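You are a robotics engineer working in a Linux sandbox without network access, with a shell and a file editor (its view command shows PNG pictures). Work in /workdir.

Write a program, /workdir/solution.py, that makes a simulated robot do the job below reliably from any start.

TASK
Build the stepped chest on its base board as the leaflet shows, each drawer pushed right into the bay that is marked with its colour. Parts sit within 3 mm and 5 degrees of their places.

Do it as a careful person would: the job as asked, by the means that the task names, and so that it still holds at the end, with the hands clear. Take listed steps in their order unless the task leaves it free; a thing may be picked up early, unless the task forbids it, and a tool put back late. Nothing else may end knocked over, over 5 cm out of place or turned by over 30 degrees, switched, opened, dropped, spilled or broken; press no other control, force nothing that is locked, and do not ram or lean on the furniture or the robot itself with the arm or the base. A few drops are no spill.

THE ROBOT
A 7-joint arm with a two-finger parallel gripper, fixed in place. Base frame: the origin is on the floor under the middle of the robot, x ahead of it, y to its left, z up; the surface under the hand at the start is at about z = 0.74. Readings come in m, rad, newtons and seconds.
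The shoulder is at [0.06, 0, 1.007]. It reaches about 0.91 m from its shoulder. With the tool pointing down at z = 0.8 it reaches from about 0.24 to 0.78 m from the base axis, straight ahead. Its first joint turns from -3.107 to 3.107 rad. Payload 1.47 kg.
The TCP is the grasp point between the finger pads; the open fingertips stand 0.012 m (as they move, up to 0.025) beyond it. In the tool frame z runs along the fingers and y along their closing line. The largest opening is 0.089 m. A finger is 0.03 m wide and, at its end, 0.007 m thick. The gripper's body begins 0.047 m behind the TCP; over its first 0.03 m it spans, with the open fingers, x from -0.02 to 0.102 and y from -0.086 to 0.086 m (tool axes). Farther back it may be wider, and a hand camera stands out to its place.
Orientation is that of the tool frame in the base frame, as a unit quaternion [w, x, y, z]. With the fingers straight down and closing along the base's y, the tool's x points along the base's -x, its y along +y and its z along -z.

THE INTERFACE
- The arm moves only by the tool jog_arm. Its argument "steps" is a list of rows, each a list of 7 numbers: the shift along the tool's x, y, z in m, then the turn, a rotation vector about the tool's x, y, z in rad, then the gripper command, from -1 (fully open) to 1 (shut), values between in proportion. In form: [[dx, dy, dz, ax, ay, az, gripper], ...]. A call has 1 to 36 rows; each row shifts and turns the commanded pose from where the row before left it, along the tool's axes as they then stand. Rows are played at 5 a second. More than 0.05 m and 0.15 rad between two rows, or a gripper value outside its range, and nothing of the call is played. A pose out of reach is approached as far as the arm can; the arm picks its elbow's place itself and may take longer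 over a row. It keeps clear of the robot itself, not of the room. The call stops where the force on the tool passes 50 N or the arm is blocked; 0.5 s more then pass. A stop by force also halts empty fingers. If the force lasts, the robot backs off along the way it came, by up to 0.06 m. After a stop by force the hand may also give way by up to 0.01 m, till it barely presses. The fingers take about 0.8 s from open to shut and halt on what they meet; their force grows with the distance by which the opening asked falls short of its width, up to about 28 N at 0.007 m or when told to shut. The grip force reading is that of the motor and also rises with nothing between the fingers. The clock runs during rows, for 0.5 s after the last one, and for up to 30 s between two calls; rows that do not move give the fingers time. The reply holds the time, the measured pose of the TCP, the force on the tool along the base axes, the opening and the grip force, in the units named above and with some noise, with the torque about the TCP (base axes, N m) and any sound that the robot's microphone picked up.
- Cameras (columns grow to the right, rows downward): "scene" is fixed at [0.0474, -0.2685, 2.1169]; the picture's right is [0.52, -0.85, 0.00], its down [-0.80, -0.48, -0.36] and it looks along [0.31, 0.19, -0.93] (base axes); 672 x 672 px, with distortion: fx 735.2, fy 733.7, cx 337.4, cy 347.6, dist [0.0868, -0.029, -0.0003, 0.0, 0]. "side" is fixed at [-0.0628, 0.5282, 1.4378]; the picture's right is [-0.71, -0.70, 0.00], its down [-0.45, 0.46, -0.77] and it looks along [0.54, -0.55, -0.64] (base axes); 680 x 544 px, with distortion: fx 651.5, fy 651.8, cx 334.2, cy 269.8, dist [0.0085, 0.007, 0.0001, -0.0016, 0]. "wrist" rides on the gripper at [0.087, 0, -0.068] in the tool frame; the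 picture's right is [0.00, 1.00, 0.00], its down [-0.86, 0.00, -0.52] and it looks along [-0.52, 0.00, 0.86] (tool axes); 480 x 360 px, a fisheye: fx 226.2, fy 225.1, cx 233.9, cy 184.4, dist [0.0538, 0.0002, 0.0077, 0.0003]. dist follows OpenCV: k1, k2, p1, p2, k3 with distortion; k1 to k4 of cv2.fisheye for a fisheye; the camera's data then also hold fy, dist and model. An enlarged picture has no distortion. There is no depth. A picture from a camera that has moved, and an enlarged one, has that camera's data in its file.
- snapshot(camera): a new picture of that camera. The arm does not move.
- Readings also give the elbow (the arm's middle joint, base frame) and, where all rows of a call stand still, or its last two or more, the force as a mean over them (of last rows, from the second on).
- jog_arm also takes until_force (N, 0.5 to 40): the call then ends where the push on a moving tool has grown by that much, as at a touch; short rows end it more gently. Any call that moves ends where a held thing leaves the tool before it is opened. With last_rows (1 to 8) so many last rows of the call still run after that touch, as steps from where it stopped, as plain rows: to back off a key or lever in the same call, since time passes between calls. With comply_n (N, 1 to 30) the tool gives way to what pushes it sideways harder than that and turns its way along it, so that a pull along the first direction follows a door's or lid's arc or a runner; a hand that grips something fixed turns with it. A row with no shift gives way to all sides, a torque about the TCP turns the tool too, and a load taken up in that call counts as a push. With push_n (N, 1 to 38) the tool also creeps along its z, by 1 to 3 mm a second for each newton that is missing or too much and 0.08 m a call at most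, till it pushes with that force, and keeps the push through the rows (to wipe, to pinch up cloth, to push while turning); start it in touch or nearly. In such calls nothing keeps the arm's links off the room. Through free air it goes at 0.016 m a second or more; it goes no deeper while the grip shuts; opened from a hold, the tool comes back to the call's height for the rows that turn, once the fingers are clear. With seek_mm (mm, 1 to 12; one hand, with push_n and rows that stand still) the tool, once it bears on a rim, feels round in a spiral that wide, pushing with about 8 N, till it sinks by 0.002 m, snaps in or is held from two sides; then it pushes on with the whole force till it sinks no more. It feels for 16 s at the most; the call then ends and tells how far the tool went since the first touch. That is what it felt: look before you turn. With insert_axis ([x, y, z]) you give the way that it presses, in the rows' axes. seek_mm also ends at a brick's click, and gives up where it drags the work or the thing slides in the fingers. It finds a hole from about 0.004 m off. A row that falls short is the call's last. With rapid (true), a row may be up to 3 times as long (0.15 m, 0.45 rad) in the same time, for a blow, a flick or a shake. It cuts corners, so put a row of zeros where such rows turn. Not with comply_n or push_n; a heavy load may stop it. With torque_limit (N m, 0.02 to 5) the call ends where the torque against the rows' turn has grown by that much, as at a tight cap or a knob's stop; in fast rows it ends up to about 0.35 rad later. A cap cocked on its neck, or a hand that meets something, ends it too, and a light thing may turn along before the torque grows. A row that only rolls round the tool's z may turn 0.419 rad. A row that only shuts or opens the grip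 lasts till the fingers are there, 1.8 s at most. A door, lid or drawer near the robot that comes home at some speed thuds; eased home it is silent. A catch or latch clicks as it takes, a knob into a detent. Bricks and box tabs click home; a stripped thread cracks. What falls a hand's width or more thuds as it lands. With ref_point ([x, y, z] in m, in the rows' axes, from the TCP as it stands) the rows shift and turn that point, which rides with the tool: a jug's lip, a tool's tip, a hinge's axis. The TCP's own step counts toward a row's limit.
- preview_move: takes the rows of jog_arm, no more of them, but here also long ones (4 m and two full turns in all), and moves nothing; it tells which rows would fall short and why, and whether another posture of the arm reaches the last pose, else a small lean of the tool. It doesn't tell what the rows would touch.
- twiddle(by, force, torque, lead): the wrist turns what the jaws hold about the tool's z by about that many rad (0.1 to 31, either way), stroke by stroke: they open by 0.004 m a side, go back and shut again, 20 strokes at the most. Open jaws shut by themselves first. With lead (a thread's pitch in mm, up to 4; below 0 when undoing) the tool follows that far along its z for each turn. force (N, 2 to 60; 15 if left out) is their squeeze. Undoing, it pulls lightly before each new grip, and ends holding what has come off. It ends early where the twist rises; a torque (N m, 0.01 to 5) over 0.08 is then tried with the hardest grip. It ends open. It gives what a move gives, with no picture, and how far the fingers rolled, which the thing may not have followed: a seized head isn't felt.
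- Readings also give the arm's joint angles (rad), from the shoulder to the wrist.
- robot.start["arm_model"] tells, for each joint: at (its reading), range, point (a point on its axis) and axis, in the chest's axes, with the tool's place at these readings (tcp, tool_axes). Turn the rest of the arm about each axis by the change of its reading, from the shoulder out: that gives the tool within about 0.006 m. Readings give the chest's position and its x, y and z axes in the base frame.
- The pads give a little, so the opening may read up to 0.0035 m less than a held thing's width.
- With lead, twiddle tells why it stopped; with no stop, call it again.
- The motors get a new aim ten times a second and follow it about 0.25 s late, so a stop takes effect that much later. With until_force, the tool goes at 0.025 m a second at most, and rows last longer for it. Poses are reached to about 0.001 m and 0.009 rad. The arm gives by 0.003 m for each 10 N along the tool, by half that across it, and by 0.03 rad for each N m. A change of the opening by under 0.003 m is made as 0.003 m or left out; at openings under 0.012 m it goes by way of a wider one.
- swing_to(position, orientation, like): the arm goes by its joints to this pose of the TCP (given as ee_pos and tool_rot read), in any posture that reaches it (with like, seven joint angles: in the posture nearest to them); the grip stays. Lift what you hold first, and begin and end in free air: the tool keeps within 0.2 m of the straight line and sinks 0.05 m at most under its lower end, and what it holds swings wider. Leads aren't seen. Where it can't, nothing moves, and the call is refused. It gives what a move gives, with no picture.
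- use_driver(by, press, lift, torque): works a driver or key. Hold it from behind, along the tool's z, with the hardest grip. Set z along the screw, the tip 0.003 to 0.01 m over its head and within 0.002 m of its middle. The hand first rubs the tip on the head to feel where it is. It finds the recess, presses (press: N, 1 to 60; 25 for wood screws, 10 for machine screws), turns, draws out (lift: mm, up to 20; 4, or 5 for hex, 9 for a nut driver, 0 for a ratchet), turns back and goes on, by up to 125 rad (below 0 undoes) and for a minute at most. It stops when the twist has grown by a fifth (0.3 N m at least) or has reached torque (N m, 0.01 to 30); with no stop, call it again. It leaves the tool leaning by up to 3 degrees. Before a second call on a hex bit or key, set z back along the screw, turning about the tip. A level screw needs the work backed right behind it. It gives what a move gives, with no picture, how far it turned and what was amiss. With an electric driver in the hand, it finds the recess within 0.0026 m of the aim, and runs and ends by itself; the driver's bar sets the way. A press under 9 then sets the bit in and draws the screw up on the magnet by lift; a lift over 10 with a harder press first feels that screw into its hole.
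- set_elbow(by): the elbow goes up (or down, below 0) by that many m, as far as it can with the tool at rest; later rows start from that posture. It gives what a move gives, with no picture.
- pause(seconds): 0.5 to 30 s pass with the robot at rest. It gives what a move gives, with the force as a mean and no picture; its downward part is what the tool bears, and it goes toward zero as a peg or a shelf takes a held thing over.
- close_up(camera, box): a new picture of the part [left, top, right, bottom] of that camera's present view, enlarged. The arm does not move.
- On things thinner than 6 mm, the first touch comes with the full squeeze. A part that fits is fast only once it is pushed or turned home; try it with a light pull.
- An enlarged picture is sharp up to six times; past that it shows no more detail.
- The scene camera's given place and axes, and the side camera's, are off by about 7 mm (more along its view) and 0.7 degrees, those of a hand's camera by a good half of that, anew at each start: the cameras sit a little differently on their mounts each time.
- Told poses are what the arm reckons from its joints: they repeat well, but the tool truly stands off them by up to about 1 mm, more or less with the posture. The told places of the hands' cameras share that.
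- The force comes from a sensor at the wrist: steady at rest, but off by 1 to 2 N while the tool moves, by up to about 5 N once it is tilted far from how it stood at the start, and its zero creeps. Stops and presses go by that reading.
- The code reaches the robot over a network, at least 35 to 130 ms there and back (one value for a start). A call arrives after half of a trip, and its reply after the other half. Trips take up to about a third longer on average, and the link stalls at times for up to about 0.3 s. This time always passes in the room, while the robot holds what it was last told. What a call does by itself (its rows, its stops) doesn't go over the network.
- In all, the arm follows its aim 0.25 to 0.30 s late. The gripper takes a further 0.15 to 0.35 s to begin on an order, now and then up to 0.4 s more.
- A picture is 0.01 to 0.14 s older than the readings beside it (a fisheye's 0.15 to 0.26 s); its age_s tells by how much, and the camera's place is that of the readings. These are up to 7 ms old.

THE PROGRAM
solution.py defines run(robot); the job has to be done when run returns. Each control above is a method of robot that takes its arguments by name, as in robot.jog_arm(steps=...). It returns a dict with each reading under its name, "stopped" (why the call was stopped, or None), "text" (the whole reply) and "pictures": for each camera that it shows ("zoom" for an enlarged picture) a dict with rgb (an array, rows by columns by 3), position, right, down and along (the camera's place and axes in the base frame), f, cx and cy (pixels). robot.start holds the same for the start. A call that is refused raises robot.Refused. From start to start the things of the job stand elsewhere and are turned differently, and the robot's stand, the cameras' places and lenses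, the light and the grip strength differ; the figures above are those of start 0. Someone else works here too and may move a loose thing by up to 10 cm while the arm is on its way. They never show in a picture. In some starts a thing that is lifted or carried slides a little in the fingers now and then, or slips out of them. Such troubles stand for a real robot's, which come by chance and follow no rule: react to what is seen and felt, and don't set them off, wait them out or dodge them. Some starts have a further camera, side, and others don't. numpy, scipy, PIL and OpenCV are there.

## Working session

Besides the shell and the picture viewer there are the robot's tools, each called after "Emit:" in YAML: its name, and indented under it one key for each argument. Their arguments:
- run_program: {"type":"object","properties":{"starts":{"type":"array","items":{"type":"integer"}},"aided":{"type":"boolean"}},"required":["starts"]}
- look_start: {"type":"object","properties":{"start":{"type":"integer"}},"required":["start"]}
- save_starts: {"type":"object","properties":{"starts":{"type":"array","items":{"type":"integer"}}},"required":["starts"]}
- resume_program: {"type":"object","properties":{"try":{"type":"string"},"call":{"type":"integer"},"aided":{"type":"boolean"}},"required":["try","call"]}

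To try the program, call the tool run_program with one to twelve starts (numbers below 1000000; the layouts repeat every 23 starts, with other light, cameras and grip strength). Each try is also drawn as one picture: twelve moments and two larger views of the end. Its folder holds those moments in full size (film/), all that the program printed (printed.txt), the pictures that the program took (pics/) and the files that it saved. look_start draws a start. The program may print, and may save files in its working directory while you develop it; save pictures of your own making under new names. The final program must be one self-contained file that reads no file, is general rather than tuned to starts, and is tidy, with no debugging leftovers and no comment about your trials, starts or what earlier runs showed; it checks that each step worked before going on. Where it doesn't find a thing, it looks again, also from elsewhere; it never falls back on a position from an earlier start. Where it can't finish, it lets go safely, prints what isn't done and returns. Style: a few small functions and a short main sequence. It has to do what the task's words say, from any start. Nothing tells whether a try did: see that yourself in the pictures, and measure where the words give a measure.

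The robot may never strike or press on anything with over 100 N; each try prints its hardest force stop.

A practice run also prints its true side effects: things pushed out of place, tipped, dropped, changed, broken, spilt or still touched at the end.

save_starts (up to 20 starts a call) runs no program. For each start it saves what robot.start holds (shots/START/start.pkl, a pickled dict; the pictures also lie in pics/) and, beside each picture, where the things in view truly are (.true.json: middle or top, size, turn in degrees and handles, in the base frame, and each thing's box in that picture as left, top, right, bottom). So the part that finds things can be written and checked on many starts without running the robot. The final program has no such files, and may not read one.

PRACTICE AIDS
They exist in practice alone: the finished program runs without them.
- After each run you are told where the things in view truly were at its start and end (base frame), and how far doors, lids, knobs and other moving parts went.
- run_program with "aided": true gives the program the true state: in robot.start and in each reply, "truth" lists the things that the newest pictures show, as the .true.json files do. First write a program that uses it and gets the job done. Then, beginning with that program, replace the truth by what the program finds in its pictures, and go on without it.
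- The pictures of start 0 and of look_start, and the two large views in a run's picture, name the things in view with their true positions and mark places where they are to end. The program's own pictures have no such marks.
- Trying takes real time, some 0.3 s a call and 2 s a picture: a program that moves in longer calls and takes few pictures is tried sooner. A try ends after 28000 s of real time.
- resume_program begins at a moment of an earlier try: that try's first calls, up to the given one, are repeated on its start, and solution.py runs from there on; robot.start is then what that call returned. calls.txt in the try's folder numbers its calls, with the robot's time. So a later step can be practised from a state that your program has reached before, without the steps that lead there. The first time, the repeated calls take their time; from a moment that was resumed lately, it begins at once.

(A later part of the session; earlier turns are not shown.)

```bash
cd /workdir && ls && cat core.py
```

```text
__pycache__
bench.py
build.py
core.py
dev.py
dev_drop.py
dev_main.py
devrun.py
ed.py
fake.py
final.py
fixedcam.py
g_base.py
g_rest.py
g_up.py
geo0.pkl
handling.py
hunt.py
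lg.py
lg2.py
m0.png
m1.png
meas.py
mk.sh
mont.py
old
old2
p_base.pkl
p_up.pkl
pfit.py
pics
runs
shots
show.py
skills.py
solution.py
start0
t10.py
t11.py
t12.py
t13.py
t14.py
t15.py
t16.py
t17.py
t18.py
t19.py
t2.py
t20.py
t21.py
t22.py
t23.py
t24.py
t25.py
t26.py
t27.py
t28.py
t3.py
t4.py
t5.py
t6.py
t7.py
t8.py
t9.py
t_surv.py
vision.py
"""Builds the stepped chest with the hand camera: find, grip, measure in the hand, fit, check."""
import cv2
import numpy as np
from scipy.optimize import least_squares
from scipy.spatial.transform import Rotation

MM = 1e-3
FULL_OPENING = 88.8


class Trouble(Exception):
    """A step did not work; it may be tried again."""


class Lost(Exception):
    """The job cannot go on."""


# ---------------------------------------------------------------- poses

def pose(position=(0, 0, 0), rotation=np.eye(3)):
    T = np.eye(4)
    T[:3, :3], T[:3, 3] = rotation, position
    return T


def shift(x=0, y=0, z=0):
    """A translation in millimetres."""
    return pose(np.array([x, y, z]) * MM)


def turn(x=0, y=0, z=0):
    """A rotation by a rotation vector in radians."""
    return pose(rotation=Rotation.from_rotvec([x, y, z]).as_matrix())


def step_pose(step):
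    return pose(step[:3]) @ turn(*step[3:6])


def step_between(A, B):
    """Shift and rotation vector that lead from A to B, in A's axes."""
    D = inv(A) @ B
    return np.r_[D[:3, 3], Rotation.from_matrix(D[:3, :3]).as_rotvec()]


def inv(T):
    return pose(-T[:3, :3].T @ T[:3, 3], T[:3, :3].T)


def apply(T, points):
    return np.asarray(points) @ T[:3, :3].T + T[:3, 3]


def unit(vectors):
    return vectors / (np.linalg.norm(vectors, axis=-1, keepdims=True) + 1e-12)


def heading(T, axis=0):
    return np.arctan2(T[1, axis], T[0, axis])


def hand(camera_side, lean=0.0):
    """Fingers down, the camera towards that azimuth, the wrist leaning towards the camera."""
    return turn(z=camera_side) @ turn(y=lean) @ turn(x=np.pi)


def tip_length(opening):
    """How far (mm) the fingertips stand beyond the TCP at this opening (mm)."""
    return np.sqrt(55 ** 2 - (opening / 2 - 8.94) ** 2) - 30


def finger_blocks(opening, play=0):
    """The fingers, their links and the gripper's body in the tool frame, from this opening to play mm wider."""
    tip, inner, outer = tip_length(opening), opening / 2 + 0.6, min(opening + play, FULL_OPENING) / 2
    blocks = [(-23, 23, -52, 52, -150, -46)]
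    for side in (-1, 1):
        blocks += [(-15, 15, *sorted([side * inner, side * (outer + 8)]), tip - 43, tip),
                   (-9, 9, *sorted([side * inner, side * (outer + 13)]), tip - 43, tip - 7),
                   (-15, 15, *sorted([side * inner, side * (outer + 42)]), -70, tip - 43)]
    return np.array(blocks).reshape(-1, 3, 2) * MM


def hand_blocks(opening, play=0):
    """The whole hand: the fingers, the camera, the box on its other side and the wrist."""
    rest = [(20, 104, -26, 26, -110, -45), (-58, -20, -36, 36, -124, -83), (-50, 50, -50, 50, -330, -122)]
    return np.concatenate([finger_blocks(opening, play), np.reshape(rest, (-1, 3, 2)) * MM])


def box_corners(bounds):
    return np.array(np.meshgrid(*bounds)).reshape(3, -1).T


def boxes(solids):
    """Middles, axes and half sizes of all blocks in a list of (pose, blocks)."""
    listed = [(apply(T, blocks.mean(2)), np.tile(T[:3, :3].T, (len(blocks), 1, 1)), np.ptp(blocks, axis=2) / 2)
              for T, blocks in solids]
    return [np.concatenate(column) for column in zip(*listed)]


def gap(first, second, enough=20):
    """The least distance (mm, up to enough) between two sets of boxes, by separating axes; below 0 if they overlap."""
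    (middle_a, axes_a, half_a), (middle_b, axes_b, half_b) = first, second
    span = (half_a[:, None] @ abs(axes_a)) + (half_b[:, None] @ abs(axes_b))[:, 0]
    i, j = np.nonzero((abs(middle_a[:, None] - middle_b) - span < enough * MM).all(-1))
    a, b = axes_a[i], axes_b[j]
    crossed = np.cross(a[:, :, None], b[:, None]).reshape(-1, 9, 3) + 1e-7
    axes = np.concatenate([a, b, unit(crossed)], 1)
    reach = abs(axes @ a.swapaxes(1, 2)) @ half_a[i, :, None] + abs(axes @ b.swapaxes(1, 2)) @ half_b[j, :, None]
    apart = (abs(axes @ (middle_a[i] - middle_b[j])[..., None]) - reach).max(1)
    return apart.min(initial=enough * MM) / MM


def sweep(A, B, corners, long_way=False):
    """Poses about 20 mm apart along straight lines through the corners, turning from A's attitude to B's on the way."""
    swing = (heading(B, 1) - heading(A, 1) + np.pi) % (2 * np.pi) - np.pi
    swing -= 2 * np.pi * np.sign(swing) * long_way
    tilt = step_between(turn(z=swing) @ A, B)[3:]
    along = np.r_[0, np.cumsum(np.linalg.norm(np.diff(corners, axis=0), axis=1) + 1e-6)]
    count = int(max(along[-1] / (20 * MM), abs(swing) / 0.15, np.linalg.norm(tilt) / 0.15)) + 1
    for share in np.arange(count + 1) / count:
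        position = [np.interp(share * along[-1], along, values) for values in np.transpose(corners)]
        yield pose(position) @ turn(z=share * swing) @ pose(rotation=A[:3, :3]) @ turn(*share * tilt)


# ---------------------------------------------------------------- the arm

class Arm:
    """Motion in base-frame poses on top of the robot's relative rows."""

    def __init__(self, robot):
        self.robot = robot
        self.model = robot.start["arm_model"]
        self.grip, self.holding = -1.0, 0
        self.dice = np.random.default_rng(0)
        self.read(robot.start, moved_freely=False)

    def read(self, reply, moved_freely=True):
        self.reply = reply
        w, x, y, z = reply["tool_rot"]
        self.pose = pose(reply["ee_pos"], Rotation.from_quat([x, y, z, w]).as_matrix())
        self.opening = reply["grip_width"] / MM
        if moved_freely:
            lag = step_between(self.pose, self.aim)
            moved_freely = np.linalg.norm(lag[:3]) < 1.5 * MM and np.linalg.norm(lag[3:]) < 0.015
        if not moved_freely:
            self.aim = self.pose
        if self.holding and ("left the tool" in str(reply["stopped"]) or self.opening < self.holding - 3):
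            self.holding = 0
            raise Trouble("it slipped out of the fingers")

    def forward(self, joints):
        m, T = self.model, np.eye(4)
        turns = Rotation.from_rotvec(np.array(m["axis"]) * (joints - m["at"])[:, None]).as_matrix()
        for R, point in zip(turns, np.array(m["point"])):
            T = T @ pose(point - R @ point, R)
        return pose(self.reply["chest position"]) @ T @ pose(m["tcp"], np.array(m["tool_axes"]).T)

    def posture(self, T):
        """Joint angles for T that keep clear of the joints' ends, or None if out of reach."""
        def cost(q):
            miss = step_between(self.forward(q), T)
            ends = np.maximum(0, [abs(q[6]) - 2.4, q[3] - 2.65, 0.7 - q[3], abs(q[1]) - 1.3])
            return np.r_[miss[:3] * 300, miss[3:] * 100, 2 * ends, 0.1 * q[2], 0.1 * q[4]]
        azimuth = np.arctan2(T[1, 3], T[0, 3] - 0.06)
        roll = (azimuth - heading(T) + np.pi) % (2 * np.pi) - np.pi
        low, high = np.array(self.model["range"]).T
        best = None
        for side in {np.sign(roll) or 1, 1, -1} if abs(roll) > 2.3 else (0,):
            wrist = 2.4 * side if side else roll
            seed = [azimuth - 0.7 * side, 0.2, 0.7 * side, 1.8, 0, 1.2, wrist]
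            fit = least_squares(cost, seed, bounds=(low, high), max_nfev=40, ftol=1e-3)
            if best is None or fit.cost < best.cost:
                best = fit
        reached = np.linalg.norm(best.fun[:6]) < 0.3 and 0.62 < best.x[3] < 3
        return best.x if reached else None

    def reaches(self, *poses):
        return all(self.posture(T) is not None for T in poses)

    def rows(self, targets, speed):
        """Rows along straight lines through the targets, speed mm to a row at most."""
        rows, at = [], self.aim
        for target in targets:
            start, step = at, step_between(at, target)
            count = int(max(np.linalg.norm(step[:3]) / MM / speed, np.linalg.norm(step[3:]) / 0.12)) + 1
            for k in range(1, count + 1):
                following = start @ step_pose(step * k / count)
                rows.append([*map(float, step_between(at, following)), self.grip])
                at = following
        return rows

    def move(self, *targets, speed=30, rest=1, **options):
        """Goes through the targets; returns why it stopped early, or None."""
        rows = self.rows(targets, speed) + [[0] * 6 + [self.grip]] * rest
        for first in range(0, len(rows), 36):
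            for row in rows[first:first + 36]:
                self.aim = self.aim @ step_pose(row)
            reply = self.robot.jog_arm(steps=rows[first:first + 36], **options)
            self.read(reply, moved_freely=not reply["stopped"])
            if reply["stopped"]:
                return reply["stopped"]
        return None

    def go(self, *targets, **options):
        """A move through free air that has to arrive."""
        stopped = self.move(*targets, **options)
        miss = step_between(self.pose, targets[-1])
        if stopped or np.linalg.norm(miss[:3]) > 4 * MM or np.linalg.norm(miss[3:]) > 0.04:
            raise Trouble(f"the arm did not arrive ({stopped or 'out of reach'})")

    def overhead(self, T):
        """The pose above T, clear of the bench and well within reach; above a low pose the hand hangs straight."""
        spoke = T[:2, 3] - [0.06, 0]
        spoke *= np.clip(np.linalg.norm(spoke), 0.33, 0.55) / np.linalg.norm(spoke)
        attitude = T if T[2, 3] > 1.02 else hand(heading(T, 1) + np.pi / 2)
        return pose([0.06 + spoke[0], spoke[1], max(T[2, 3], 1.07)], attitude[:3, :3])

    def travel(self, T):
        """Up, across the bench by the joints, and down to T, warily among the things on the bench."""
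        like, above = self.posture(T), self.overhead(T)
        if like is None:
            raise Trouble("a place is out of reach")
        if self.pose[2, 3] < 1.06:
            self.move(shift(z=25) @ self.aim, self.overhead(self.pose), rest=0)
        if self.pose[2, 3] < 1.02:
            self.go(self.overhead(self.pose) @ turn(z=-0.3 * self.reply["joint angles"][6]), rest=2)
        if not self.swing(above, like):
            middle = pose([0.5, 0, 1.12]) @ hand(0)
            if not (self.swing(middle, self.posture(middle)) and self.swing(above, like)):
                raise Trouble("the arm found no way there")
        if T[2, 3] < 0.92:
            self.go(above @ step_pose(step_between(above, T) * (above[2, 3] - 0.92) / (above[2, 3] - T[2, 3])), rest=0)
            self.go(T, rest=2, until_force=12)
        else:
            self.go(T, rest=2)

    def swing(self, T, like):
        x, y, z, w = Rotation.from_matrix(T[:3, :3]).as_quat()
        try:
            reply = self.robot.swing_to(position=T[:3, 3].tolist(), orientation=[w, x, y, z], like=like.tolist())
        except self.robot.Refused:
            return False
        self.read(reply, moved_freely=False)
        return True

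    def can_follow(self, path):
        """Whether the arm gets through these poses from its present posture."""
        path = [self.aim, *path[:-1:len(path) // 30 + 1], path[-1]]
        rows = [[*map(float, step_between(A, B)), self.grip] for A, B in zip(path, path[1:])]
        try:
            text = self.robot.preview_move(steps=rows)["text"]
        except self.robot.Refused as refusal:
            text = f"fall short {refusal}"
        return "fall short" not in text

    def settle(self, T, point, axis):
        """Brings a point of the tool to its place under T, finely so across the axis, unless it touches on the way.
        The arm moves in small steps, so a slight turn about the point gives it other places to reach."""
        if self.move(T, speed=5, rest=2, until_force=4):
            return
        for attempt in range(14):
            miss, twist = apply(T, point) - apply(self.pose, point), step_between(self.pose, T)[3:]
            miss, slack = miss - axis * (miss @ axis), 1 + attempt / 10
            if np.linalg.norm(twist) < 0.008 * slack:
                if np.linalg.norm(miss) < 0.35 * MM * slack:
                    return
                twist = (twist + self.dice.uniform(-0.004, 0.004, 3)) * (attempt % 3 == 2)
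            self.go(pose(miss) @ self.aim @ pose(point) @ turn(*twist) @ pose(-point), rest=2)

    def glide(self, offset, **options):
        """A straight move by this base-frame offset (mm)."""
        return self.move(shift(*offset) @ self.aim, **options)

    def press(self, offset, speed, force):
        """A glide that ends where it meets this force (N); returns whether it did."""
        before = np.array(self.reply["force"])
        stopped = self.glide(offset, speed=speed, rest=2, until_force=force)
        return bool(stopped) or (before - self.reply["force"]) @ unit(offset) > force

    def set_opening(self, opening, wait=True):
        self.grip, self.holding = float(np.clip(1 - 2 * opening / FULL_OPENING, -1, 1)), 0
        if wait:
            self.move(rest=4)


# ---------------------------------------------------------------- the hand camera

def camera_pose(picture):
    return pose(picture["position"], np.array([picture["right"], picture["down"], picture["along"]]).T)


class View:
    """An enlarged picture with the tool's pose at that moment."""

    def __init__(self, picture, eye):
        self.rgb, self.eye, self.opening = picture["rgb"], eye, eye.arm.opening
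        self.f, self.centre = picture["f"], np.array([picture["cx"], picture["cy"]])
        self.told = camera_pose(picture)
        self.smooth = cv2.GaussianBlur(np.sqrt(self.rgb.astype(np.float32)), (0, 0), 0.7)

    @property
    def camera(self):
        return self.told @ self.eye.error

    @property
    def tool(self):
        return self.told @ inv(self.eye.mount)

    def pixels(self, points, camera=None):
        local = apply(inv(self.camera if camera is None else camera), points)
        return local[..., :2] / np.maximum(local[..., 2:], 1e-3) * self.f + self.centre

    def fingers(self):
        return self.tool, finger_blocks(self.opening) + np.array([-1.4, 1.4]) * MM

    def clear(self):
        """1 where the fingers do not fill the picture."""
        mask = np.ones(self.rgb.shape[:2], np.float32)
        for block in self.fingers()[1]:
            corners = self.pixels(apply(self.tool, box_corners(block)))
            cv2.fillConvexPoly(mask, cv2.convexHull(np.clip(corners, -5000, 5000).astype(np.int32)), 0)
        return mask

    def inside(self, pixels, margin=4):
        return ((pixels > margin) & (pixels < np.array(self.rgb.shape[1::-1]) - 1 - margin)).all(-1)


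def sample(image, pixels):
    flat = pixels.reshape(len(pixels), -1, 2).astype(np.float32)
    values = cv2.remap(image, flat, None, cv2.INTER_LINEAR, borderMode=cv2.BORDER_REPLICATE)
    return values.reshape(pixels.shape[:-1] + image.shape[2:])


class Eye:
    """The hand camera, with the error of its told place once that is measured."""

    def __init__(self, arm):
        self.arm, self.lens = arm, arm.robot.start["pictures"]["wrist"]
        self.mount = inv(arm.pose) @ camera_pose(self.lens)
        self.error = np.eye(4)

    def look(self, points, margin=6):
        """An enlarged picture of these base-frame points."""
        local = apply(inv(self.arm.pose @ self.mount @ self.error), points)
        radius = np.hypot(local[:, 0], local[:, 1]) + 1e-9
        angle = np.arctan2(radius, local[:, 2])
        angle *= 1 + sum(k * angle ** (2 * n + 2) for n, k in enumerate(self.lens["dist"]))
        pixels = local[:, :2] * (angle / radius)[:, None] * self.lens["f"] + [self.lens["cx"], self.lens["cy"]]
        size = np.array(self.lens["rgb"].shape[1::-1])
        low = np.clip(pixels.min(0) - margin, [40, 0], size - [80, 40])
        high = np.clip(pixels.max(0) + margin, low + 40, size - [40, 0])
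        reply = self.arm.robot.close_up(camera="wrist", box=[*map(float, low), *map(float, high)])
        return View(reply["pictures"]["zoom"], self)

    def viewpoint(self, point, distance, orientation, angle=0.0):
        """The tool pose from which the point lies that far off, at that angle from the fingers' direction."""
        sight = np.array([-np.sin(angle), 0, np.cos(angle)]) * distance
        return pose(point) @ orientation @ pose(-sight - self.mount[:3, 3])
```

```bash
cd /workdir && cat handling.py
```

```text
from bench import *


# ---------------------------------------------------------------- gripping

Grasp = namedtuple("Grasp", "pose width")
PLAY = 12
LEVEL_FORCES = (1.6, 2.2)  # N; little more would tip the carcass
SLIDES = ((0.94, ([0], (0, 5), np.linspace(-0.15, 0.15, 5))),
          (0.87, (range(-12, 13, 6), (-4, 2, 8), np.linspace(-0.15, 0.15, 4))),
          (0.7, ((-6, 0, 6), (0, 6), np.linspace(-0.55, 0.55, 12))))


def pinch(at, depth, width, camera_side, lean=0.0):
    """A grasp from above whose fingers cross the point at (mm) and end depth beyond it."""
    return Grasp(shift(*at) @ hand(camera_side, lean) @ shift(z=depth - tip_length(width)), width)


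def corner_pinch(at, width, camera_side, lean):
    """A grasp that has the fingertips' corners away from the camera at that point (mm)."""
    return Grasp(shift(*at) @ hand(camera_side, lean) @ shift(15, 0, -tip_length(width)), width)


def rising(T):
    """The steepest way up in the plane of the pads, with the tool at T."""
    return unit([0, 0, 1] - T[2, 1] * T[:3, 1])


def can_grasp(bench, T, grasp, but=None):
    """Whether the hand has room and reach to come down to this grasp on a part at T."""
    P, blocks, obstacles = T @ grasp.pose, hand_blocks(grasp.width, PLAY), boxes(bench.solids(but))
    if P[2, 2] > -0.35 or abs(P[2, 1]) > 0.8 or gap(boxes([(P, blocks)]), obstacles) < 0:
        return False
    if any((abs(step_between(P, Q)) < np.repeat([8 * MM, 0.1], 3)).all() for Q in bench.failed):
        return False
    above = shift(*rising(P) * 50) @ P
    high = bench.arm.overhead(above)
    path = [shift(*rising(P) * 25) @ P, *sweep(above, high, [above[:3, 3], high[:3, 3]])]
    return gap(boxes([(Q, blocks) for Q in path]), obstacles) > 0 and bench.arm.reaches(P, above)


def deepest(tip, blocks, obstacles):
    """How far (mm) the hand can go on along its fingers from the pose tip."""
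    depth = 0
    for step in (1.5, 11, 5.5, 2.8, 1.4, 0.7, 0.35):
        if gap(boxes([(tip @ shift(z=depth + step), blocks)]), obstacles) > 0.3:
            depth += step
        elif not depth:
            break
    return depth


def grasps_on(shape, T, solids):
    """Grasps across the shape's handles that the hand has room for with the part at T, the firmest first."""
    obstacles, weight, found = boxes(solids + [(T, shape.blocks)]), np.ptp(shape.blocks[0], axis=1).prod() / MM ** 3, []
    for block, axis in shape.handles:
        bounds, size = shape.blocks[block], np.ptp(shape.blocks[block], axis=1) / MM
        width, blocks = size[axis], hand_blocks(size[axis], PLAY)
        if width > FULL_OPENING - 6 or abs(T[2, axis]) > 0.75:
            continue
        face = box_corners([np.linspace(*bounds[k], 50) if k != axis else bounds[k].mean() for k in range(3)])
        down = unit(T[2, axis] * np.eye(3)[axis] - T[2, :3])
        for closing, lean in product((np.eye(3)[axis], -np.eye(3)[axis]), np.arange(-1.2, 1.21, 0.2)):
            frame = pose(bounds.mean(1), np.c_[np.cross(closing, down), closing, down]) @ turn(y=lean)
            points, middle = apply(inv(frame), face)[:, ::2] / MM, apply(inv(frame), shape.middle)[::2] / MM
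            for across in np.linspace(points[:, 0].min() - 10, points[:, 0].max() + 10, 15):
                under = points[abs(points[:, 0] - across) < 14.5]
                tip = frame @ shift(across, 0, under[:, 1].min() - tip_length(width))
                most = deepest(T @ tip, blocks, obstacles)
                for depth in {most, min(most, 10)}:
                    patch = under[under[:, 1] < under[:, 1].min() + depth]
                    if len(patch) / len(face) * size.prod() / width > 8:
                        spread = np.linalg.norm(patch - patch.mean(0), axis=1).mean()
                        firmness = spread / (1 + weight * np.linalg.norm(patch.mean(0) - middle) / 4e6)
                        found.append((min(firmness, 5) * (1 - 0.15 * abs(lean)), Grasp(tip @ shift(z=depth), width)))
    return [grasp for _, grasp in sorted(found, key=lambda entry: -entry[0])]


def grip(bench, thing, T, grasp, lift):
    """Looks closely at the thing, which lies at T, grips it and lifts it."""
    arm = bench.arm
    up, upright = rising(T @ grasp.pose), abs(T[2, :3]) > 0.7
    bench.failed.append(T @ grasp.pose)
    arm.set_opening(grasp.width + PLAY, wait=False)
    arm.travel(shift(*up * 50) @ T @ grasp.pose)
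    view = bench.eye.look(apply(T, thing.shape.corners), 10)
    spread = np.r_[np.where(upright, 0.5, 3), np.where(upright, 20, 1)]
    T, support = max((refine([view], thing.shape, shift(*(T @ grasp.pose)[:3, 1] * aside) @ T, spread, blockers=bench.solids(thing))
                      for aside in (0, 2.5, -2.5)), key=lambda fit: fit[1])
    print(f"{thing.name[:9]} {support:.2f}", end=" ")  # DEBUG
    if support < 0.5:
        raise Trouble("it is not where it was")
    bench.forget(thing)
    arm.go(shift(*up * 30) @ T @ grasp.pose, rest=0)
    arm.move(T @ grasp.pose, speed=10, until_force=8)
    if np.linalg.norm((arm.pose - T @ grasp.pose)[:3, 3]) > 3 * MM:
        raise Trouble("the fingers met something")
    arm.set_opening(0)
    if abs(arm.opening - grasp.width) > 0.8: print(f"w{arm.opening - grasp.width:.1f}", end=" ")  # DEBUG
    if abs(arm.opening - grasp.width) > 2.5:
        raise Trouble("the fingers did not close on it")
    bench.failed.pop()
    arm.holding = arm.opening
    bench.load = thing._replace(pose=step_pose(step_between(arm.pose, T @ grasp.pose) * (1, 0, 1, 0, 1, 0)) @ inv(grasp.pose))
    arm.go(shift(*up * lift) @ arm.aim, speed=10, rest=0, until_force=15)


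def let_go(arm, away):
    arm.set_opening(arm.opening + 8)
    arm.glide(away, speed=10, rest=2)


# ---------------------------------------------------------------- carrying and putting in

def routes(bench, T):
    """Tool paths that take the held part clear of everything to the tool pose T, low and short ones first."""
    arm, (_, shape, held) = bench.arm, bench.load
    obstacles, blocks, middle = boxes(bench.solids()), hand_blocks(arm.opening), pose(apply(held, shape.middle))
    A, B = arm.aim @ middle, T @ middle
    start, end, options, blocked = A[:3, 3], B[:3, 3], [], set()
    vias = [(start + end) / 2] + [apply(bench.chest, np.array([x, y, 0]) * MM)
                                  for x in range(-300, 301, 50) for y in range(-130, 171, 50)]
    for via, rise, hop, long_way in product(vias, np.arange(0, 0.22, 0.02), (0, 0.03, 0.07), (False, True)):
        low = start[2] + rise
        high = max(low, end[2]) + hop
        risk = sum(np.linalg.norm((via - point)[:2]) * (1 + 8 * (height - bench.floor)) for point, height in ((start, low), (end, high)))
        corners = [(*start[:2], low), (*via[:2], low), (*via[:2], high), (*end[:2], high)]
        options.append((risk + 4 * (high - start[2]) + 0.4 * long_way, corners, long_way))
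    for _, corners, long_way in sorted(options, key=lambda option: option[0]):
        path = []
        for P in sweep(A, B, corners, long_way):
            path.append(P @ inv(middle))
            cell = tuple(np.rint(P[:3] * [4, 4, 4, 70]).flat)
            if cell in blocked or gap(boxes([(path[-1], blocks), (path[-1] @ held, shape.blocks)]), obstacles) < 11:
                blocked.add(cell)
                break
        else:
            yield long_way, path + [T]


def carry(bench, T):
    tries = {False: 0, True: 0}
    import time; t = time.process_time()  # DEBUG
    for long_way, path in routes(bench, T):
        tries[long_way] += 1
        if tries[long_way] <= 4 and bench.arm.can_follow(path):
            print(f"c{len(path)}h{(path[0] - bench.arm.aim)[2, 3] * 1e3:.0f}" + "long" * long_way + f"t{time.process_time() - t:.0f}" * (time.process_time() - t > 2), end=" ")  # DEBUG
            return bench.arm.go(*path, rest=2)
        if min(tries.values()) >= 4:
            break
    print("carry high", end=" ")  # DEBUG
    bench.arm.travel(T)


def measure_held(bench, trust):
    """Looks how the part lies in the hand, since it may have slid between the pads; returns its pose in the tool frame."""
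    _, shape, held = bench.load
    view = bench.eye.look(apply(bench.arm.pose @ held, shape.corners), 10)
    pivot = np.clip(apply(inv(held), [0, 0, 15 * MM]), shape.corners.min(0), shape.corners.max(0))
    closing, pads = abs(held[1, :3]) > 0.7, pose(apply(held, pivot))

    def fitted(T, play, reaches=(1.5, 1, 0.7, 0.5, 0.5)):
        spread = np.r_[np.where(closing, 0.5, play), np.where(closing, 10 * play, 4 + 4 * play)]
        return refine([view], shape, T, spread, reaches, bench.solids(), pivot)
    T, support = fitted(view.tool @ held, 0.6)
    print(f"held {support:.2f}", end=" ")  # DEBUG
    for enough, slides in SLIDES:
        if support < enough:
            starts = [view.tool @ pads @ shift(x, 0, z) @ turn(y=tilt) @ inv(pads) @ held for x, z, tilt in product(*slides)]
            rough = sorted((fitted(P, 4, (4, 3, 2, 1.2)) for P in starts), key=lambda fit: -fit[1])
            slid = max((fitted(P, 2) for P, _ in rough[:4]), key=lambda fit: fit[1])
            if slid[1] > support + trust:
                T, support = slid
                print(f"SLID {support:.2f}", step_between(view.tool @ held, T) * 1e3, end=" ")  # DEBUG
    bench.load = bench.load._replace(pose=inv(view.tool) @ T)
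    return bench.load.pose


def measure_guides(bench, guides, point):
    """How far the things that guide the held part stand off their places, at that base-frame point."""
    view = bench.eye.look(point + box_corners([(-42, 42)] * 2 + [(-12, 12)]) * MM, 0)
    offsets, weights = [np.zeros(3)], [0.1]
    for guide in guides:
        blockers = [(view.tool @ bench.load.pose, bench.load.shape.blocks)] + bench.solids(guide)
        T, support = refine([view], guide.shape, guide.pose, (0.7, 0.7, 0.5, 3, 3, 6), (2, 1.2, 0.7, 0.5, 0.5), blockers)
        offsets.append(apply(T @ inv(guide.pose), point) - point)
        weights.append(support)
    return pose(np.average(offsets, axis=0, weights=weights))


def line_up(bench, goal, lead, way):
    """Brings the held part to goal, and looks once more whether it has slid meanwhile; returns its pose in the hand."""
    for _ in range(3):
        load = bench.load
        bench.arm.settle(goal @ inv(load.pose), apply(load.pose, lead), way)
        if np.linalg.norm(apply(measure_held(bench, 0.06), lead) - apply(load.pose, lead)) < 0.8 * MM:
            bench.load = load
            break
        print("again", end=" ")  # DEBUG
    return bench.load.pose


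def insert(bench, place, guides, axis, lead, entry, stop, aside=(0, 0, 0)):
    """Moves the held part in against the axis until it is stop (mm) short of its place.
    Its point lead meets the guides entry (mm) short of the place; it is first measured that far aside from there."""
    arm, axis = bench.arm, np.array(axis)
    way, lead, tail = place[:3, :3] @ axis, np.array(lead) * MM, (lead + axis * (entry - stop)) * MM
    mouth, stand = apply(place @ shift(*axis * entry), lead), place @ shift(*axis * (entry + 14) + aside)
    gentle, firm = (5, 10) if abs(way[2]) > 0.5 else LEVEL_FORCES
    carry(bench, stand @ inv(bench.load.pose))
    for trust, nudge in ((0.06, 0), (0.03, 0), (0.06, 1.2), (0.06, -1.2), (0.06, 2.4), (0.06, -2.4)):
        held = measure_held(bench, trust)
        goal = shift(*nudge * np.cross(way, arm.pose[:3, 1])) @ measure_guides(bench, guides, mouth) @ place
        room = gap(boxes([(goal @ shift(*axis * stop) @ inv(held), hand_blocks(arm.opening))]), boxes(bench.solids()))
        if room < -1: print(f"room {room:.1f}", end=" ")  # DEBUG
        if room < -4:
            raise Trouble("it lies wrongly in the hand")
        arm.go(goal @ shift(*axis * (entry + 10)) @ inv(held), rest=0)
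        held = line_up(bench, goal @ shift(*axis * (entry + 2)), lead, way)

        def to_go(point, short):
            return (apply(goal, point) - apply(arm.pose @ held, point)) / MM + way * short
        if not arm.press(way * (to_go(lead, max(entry - 5, stop)) @ way), 1.5, gentle):
            for _ in range(3):
                if not arm.press(to_go(tail, stop), 4, firm):
                    break
        left = -to_go(lead, stop) @ way
        if left > 2 or arm.reply["stopped"]: print(f"left {left:.1f}", *[np.round(arm.reply["force"])] * bool(arm.reply["stopped"]), end=" ")  # DEBUG
        if left < np.clip(entry / 2 + 1, 4.8, 10) or not guides:
            return
        arm.glide(way * (to_go(lead, entry + 8) @ way), speed=5)
        arm.go(stand @ inv(held), speed=15, rest=2)
    raise Trouble("it did not go in")


# ---------------------------------------------------------------- putting a part right

def is_free(bench, thing, T, margin):
    return gap(boxes([(T, thing.shape.blocks)]), boxes(bench.solids(thing)[1:])) > margin


def on_the_mat(bench, thing, attitudes):
    """Poses with these attitudes on free places of the mat, the nearest places first."""
    near = sorted(bench.spots, key=lambda spot: np.linalg.norm(spot - bench.arm.pose[:3, 3])
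                  + 3 * max(0, 0.45 - np.linalg.norm(spot[:2])))
    for spot, R in product(near, attitudes):
        lowest = apply(R, thing.shape.corners)[:, 2].min()
        T = pose(spot - [*apply(R, thing.shape.middle)[:2], lowest], R[:3, :3])
        if is_free(bench, thing, T, 15):
            yield T


def stands(bench, thing):
    """Free places where such a part can wait the right way up: a slot of its rack, its rails, or for a drawer the mat."""
    shape = thing.shape
    if shape is DRAWER:
        return on_the_mat(bench, thing, [turn(z=heading(bench.chest))])
    homes = [home.pose for home in bench.homes if home.shape is shape or {home.name, thing.name} <= set(UPRIGHTS)]
    return (T for home in homes if is_free(bench, thing, home, -1)
            for T in shape.turned(home, (X, Y, Z) if shape.twins and shape is not CREST else (Z,)))


def across_the_rack(bench, thing, R):
    """Poses in which a flat part lies across the panels' rack, so that the fingers can reach below it."""
    for _, rack, P in bench.fixtures:
        for x, yaw in product((-105, -70, -35, 0, 35, 70, 105), (-np.pi / 2, np.pi / 2)) if rack is PANEL_RACK else ():
            T = P @ shift(x, 0, rack.plan_z + thing.shape.size[Y]) @ turn(z=yaw) @ R @ pose(-thing.shape.middle)
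            if is_free(bench, thing, shift(z=10) @ T, 8):
                yield T


def layovers(bench, thing, ends):
    """Lists of poses from which one more grasp brings the thing to one of the ends."""
    shape = thing.shape
    for axis in (X, Y) if shape is DRAWER else [np.ptp(shape.blocks[0], axis=1).argmin()]:
        for down in [np.eye(3)[axis]] + [-np.eye(3)[axis]] * (shape is not DRAWER or axis == X):
            R = pose(rotation=Rotation.align_vectors([0, 0, -1], down)[0].as_matrix())
            sites = [(0, on_the_mat(bench, thing, [turn(z=yaw) @ R for yaw in np.arange(0, 6.2, np.pi / 6)]))]
            sites += [(25, across_the_rack(bench, thing, R))] * (shape is CREST or shape in PANELS.values())
            for height, places in sites:
                lying = pose([0, 0, bench.floor + height * MM - apply(R, shape.corners)[:, 2].min()]) @ R
                onward = list(islice((grasp for grasp in grasps_on(shape, lying, bench.solids()[:1])
                                      if any(can_grasp(bench, T, grasp, thing) for T in ends)), 4))
                if onward:
                    yield list(islice((T for T in places if any(can_grasp(bench, T, grasp, thing) for grasp in onward)), 12))


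def set_down(bench, T):
    """Puts the held part down at T, in a rack's slot, on the rails or on the mat, and looks how it lies."""
    name, shape, _ = bench.load
    up, corners, sunk, guides = T[2, :3], apply(T, shape.corners), 0, []
    lowest = shape.middle / MM - up * np.ptp(corners[:, 2]) / MM / 2
    for rack in bench.fixtures:
        if rack.shape in (UPRIGHT_RACK, PANEL_RACK) and abs(up[Z]) > 0.9 and rests_on(rack, Thing(name, shape, T)):
            sunk, (x, y) = rack.shape.plan_z - (corners[:, 2].min() - bench.floor) / MM, shape.blocks[0, :2, 1] / MM + 0.5
            guides = [Thing("slot", Shape(ring(-x, x, -y, y, lowest[2] + sunk * up[2]), [(0,) * 6]), T)]
    insert(bench, T, guides, up, lowest, sunk, -1.5)
    let_go(bench.arm, rising(bench.arm.pose) * 50)
    bench.last_seen = corners.mean(0)
    bench.examine(name, shape, T)


def plan_drag(bench, thing):
    """A pose for the shut fingertips on top of the thing, and the level move (mm) that gives it the most room."""
    _, shape, T = thing
    blocks, options = hand_blocks(0), []
    obstacles, itself = boxes(bench.solids(thing)[1:]), boxes([(T, shape.blocks)])
    for yaw, length in product(np.arange(0, 6.2, np.pi / 8), (30, 60, 90, 120)):
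        move = turn(z=yaw)[:3, 0] * length
        gaps = [gap(boxes([(shift(*move * share) @ T, shape.blocks)]), obstacles, 40) for share in np.linspace(0, 1, 7)]
        middle = apply(shift(*move) @ T, shape.middle)
        astray = min(np.linalg.norm((middle - spot)[:2]) for spot in bench.spots) / MM
        if min(gaps) > min(gaps[0], 0) - 1.5:
            options.append((gaps[-1] - astray / 3 - length / 10, move))
    for _, move in sorted(options, key=lambda option: -option[0]):
        for ahead, side in product((0.2, 0.35, 0), np.arange(0, 6.2, np.pi / 6)):
            spot = apply(T, shape.middle) + unit(move) * ahead * np.ptp(apply(T, shape.corners) @ unit(move))
            tip = pose([*spot[:2], apply(T, shape.corners)[:, 2].max() + 2 * MM]) @ hand(side) @ shift(z=-tip_length(0))
            tip = tip @ shift(z=deepest(tip, blocks, itself))
            path = [(shift(*move * share) @ tip, blocks) for share in np.linspace(0, 1, 7)]
            if can_grasp(bench, np.eye(4), Grasp(tip, 0), thing) and gap(boxes(path), obstacles) > 1:
                return tip, move
    raise Lost("it lies where the hand cannot get at it")


def drag(bench, thing):
    """Draws a part into the open under the fingertips."""
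    arm, (tip, move) = bench.arm, plan_drag(bench, thing)
    print("\n  drag", move.round(), end=" ")  # DEBUG
    bench.forget(thing)
    bench.failed.append(tip)
    arm.set_opening(0, wait=False)
    arm.travel(shift(z=25) @ tip)
    arm.move(shift(z=-8) @ tip, speed=3, until_force=3)
    arm.move(shift(*move) @ arm.aim, speed=6, push_n=4)
    bench.last_seen = arm.pose[:3, 3]
    arm.glide((0, 0, 30), speed=10)
    arm.set_opening(FULL_OPENING, wait=False)


def plan_restage(bench, thing, grasps):
    """A grasp and a place that bring the thing to where one of the grasps can take it, or one step nearer to that."""
    ends = list(islice((T for T in stands(bench, thing)
                        if any(can_grasp(bench, P, grasp, thing) for grasp in grasps for P in thing.shape.alike(T))), 8))
    handles = grasps_on(thing.shape, thing.pose, bench.solids(thing))
    for places in chain([ends], layovers(bench, thing, ends)):
        for handle in handles:
            fitting = (T for T in places if can_grasp(bench, T, handle, thing))
            for T in islice(fitting, 1):
                if can_grasp(bench, thing.pose, handle, thing):
                    return handle, T
    return None, None


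def take(bench, part, place, grasps, lift):
    """Grips such a part with the first of the grasps that the hand has room for, after putting it right if need be."""
    for _ in range(5):
        things = bench.find(part.name)
        for thing in things:
            for T, grasp in product(sorted(part.shape.alike(thing.pose), key=lambda T: -np.trace(inv(T) @ place)), grasps):
                if T[2, 2] > 0.9 and can_grasp(bench, T, grasp, thing):
                    return grip(bench, thing, T, grasp, lift)
        handle, T = plan_restage(bench, things[0], grasps)
        if handle:
            print(f"\n  restage w{handle.width:.0f} lean {np.arccos(-(things[0].pose @ handle.pose)[2, 2]):.2f} {np.arccos(-(T @ handle.pose)[2, 2]):.2f} to", apply(inv(bench.chest) @ T, part.shape.middle).round(3) * 1e3, T[2, :3].round(), f"@{bench.arm.robot.n}", end=" ")  # DEBUG
            grip(bench, things[0], things[0].pose, handle, 30)
            set_down(bench, T)
        else:
            drag(bench, things[0])
    raise Trouble("the hand cannot get at it")


def unload(bench, neatly):
    """Puts the held part back where such parts wait, or else on the mat."""
    grasp = Grasp(inv(bench.load.pose), bench.arm.opening)
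    flat = [turn(z=yaw) @ pose(rotation=(bench.arm.pose @ bench.load.pose)[:3, :3]) for yaw in (0, 1.5, -1.5)]
    places = chain(stands(bench, bench.load) if neatly else [], on_the_mat(bench, bench.load, flat))
    for T in places:
        if can_grasp(bench, T, grasp):
            return set_down(bench, T)
    raise Lost("there is no place to put it down")
```

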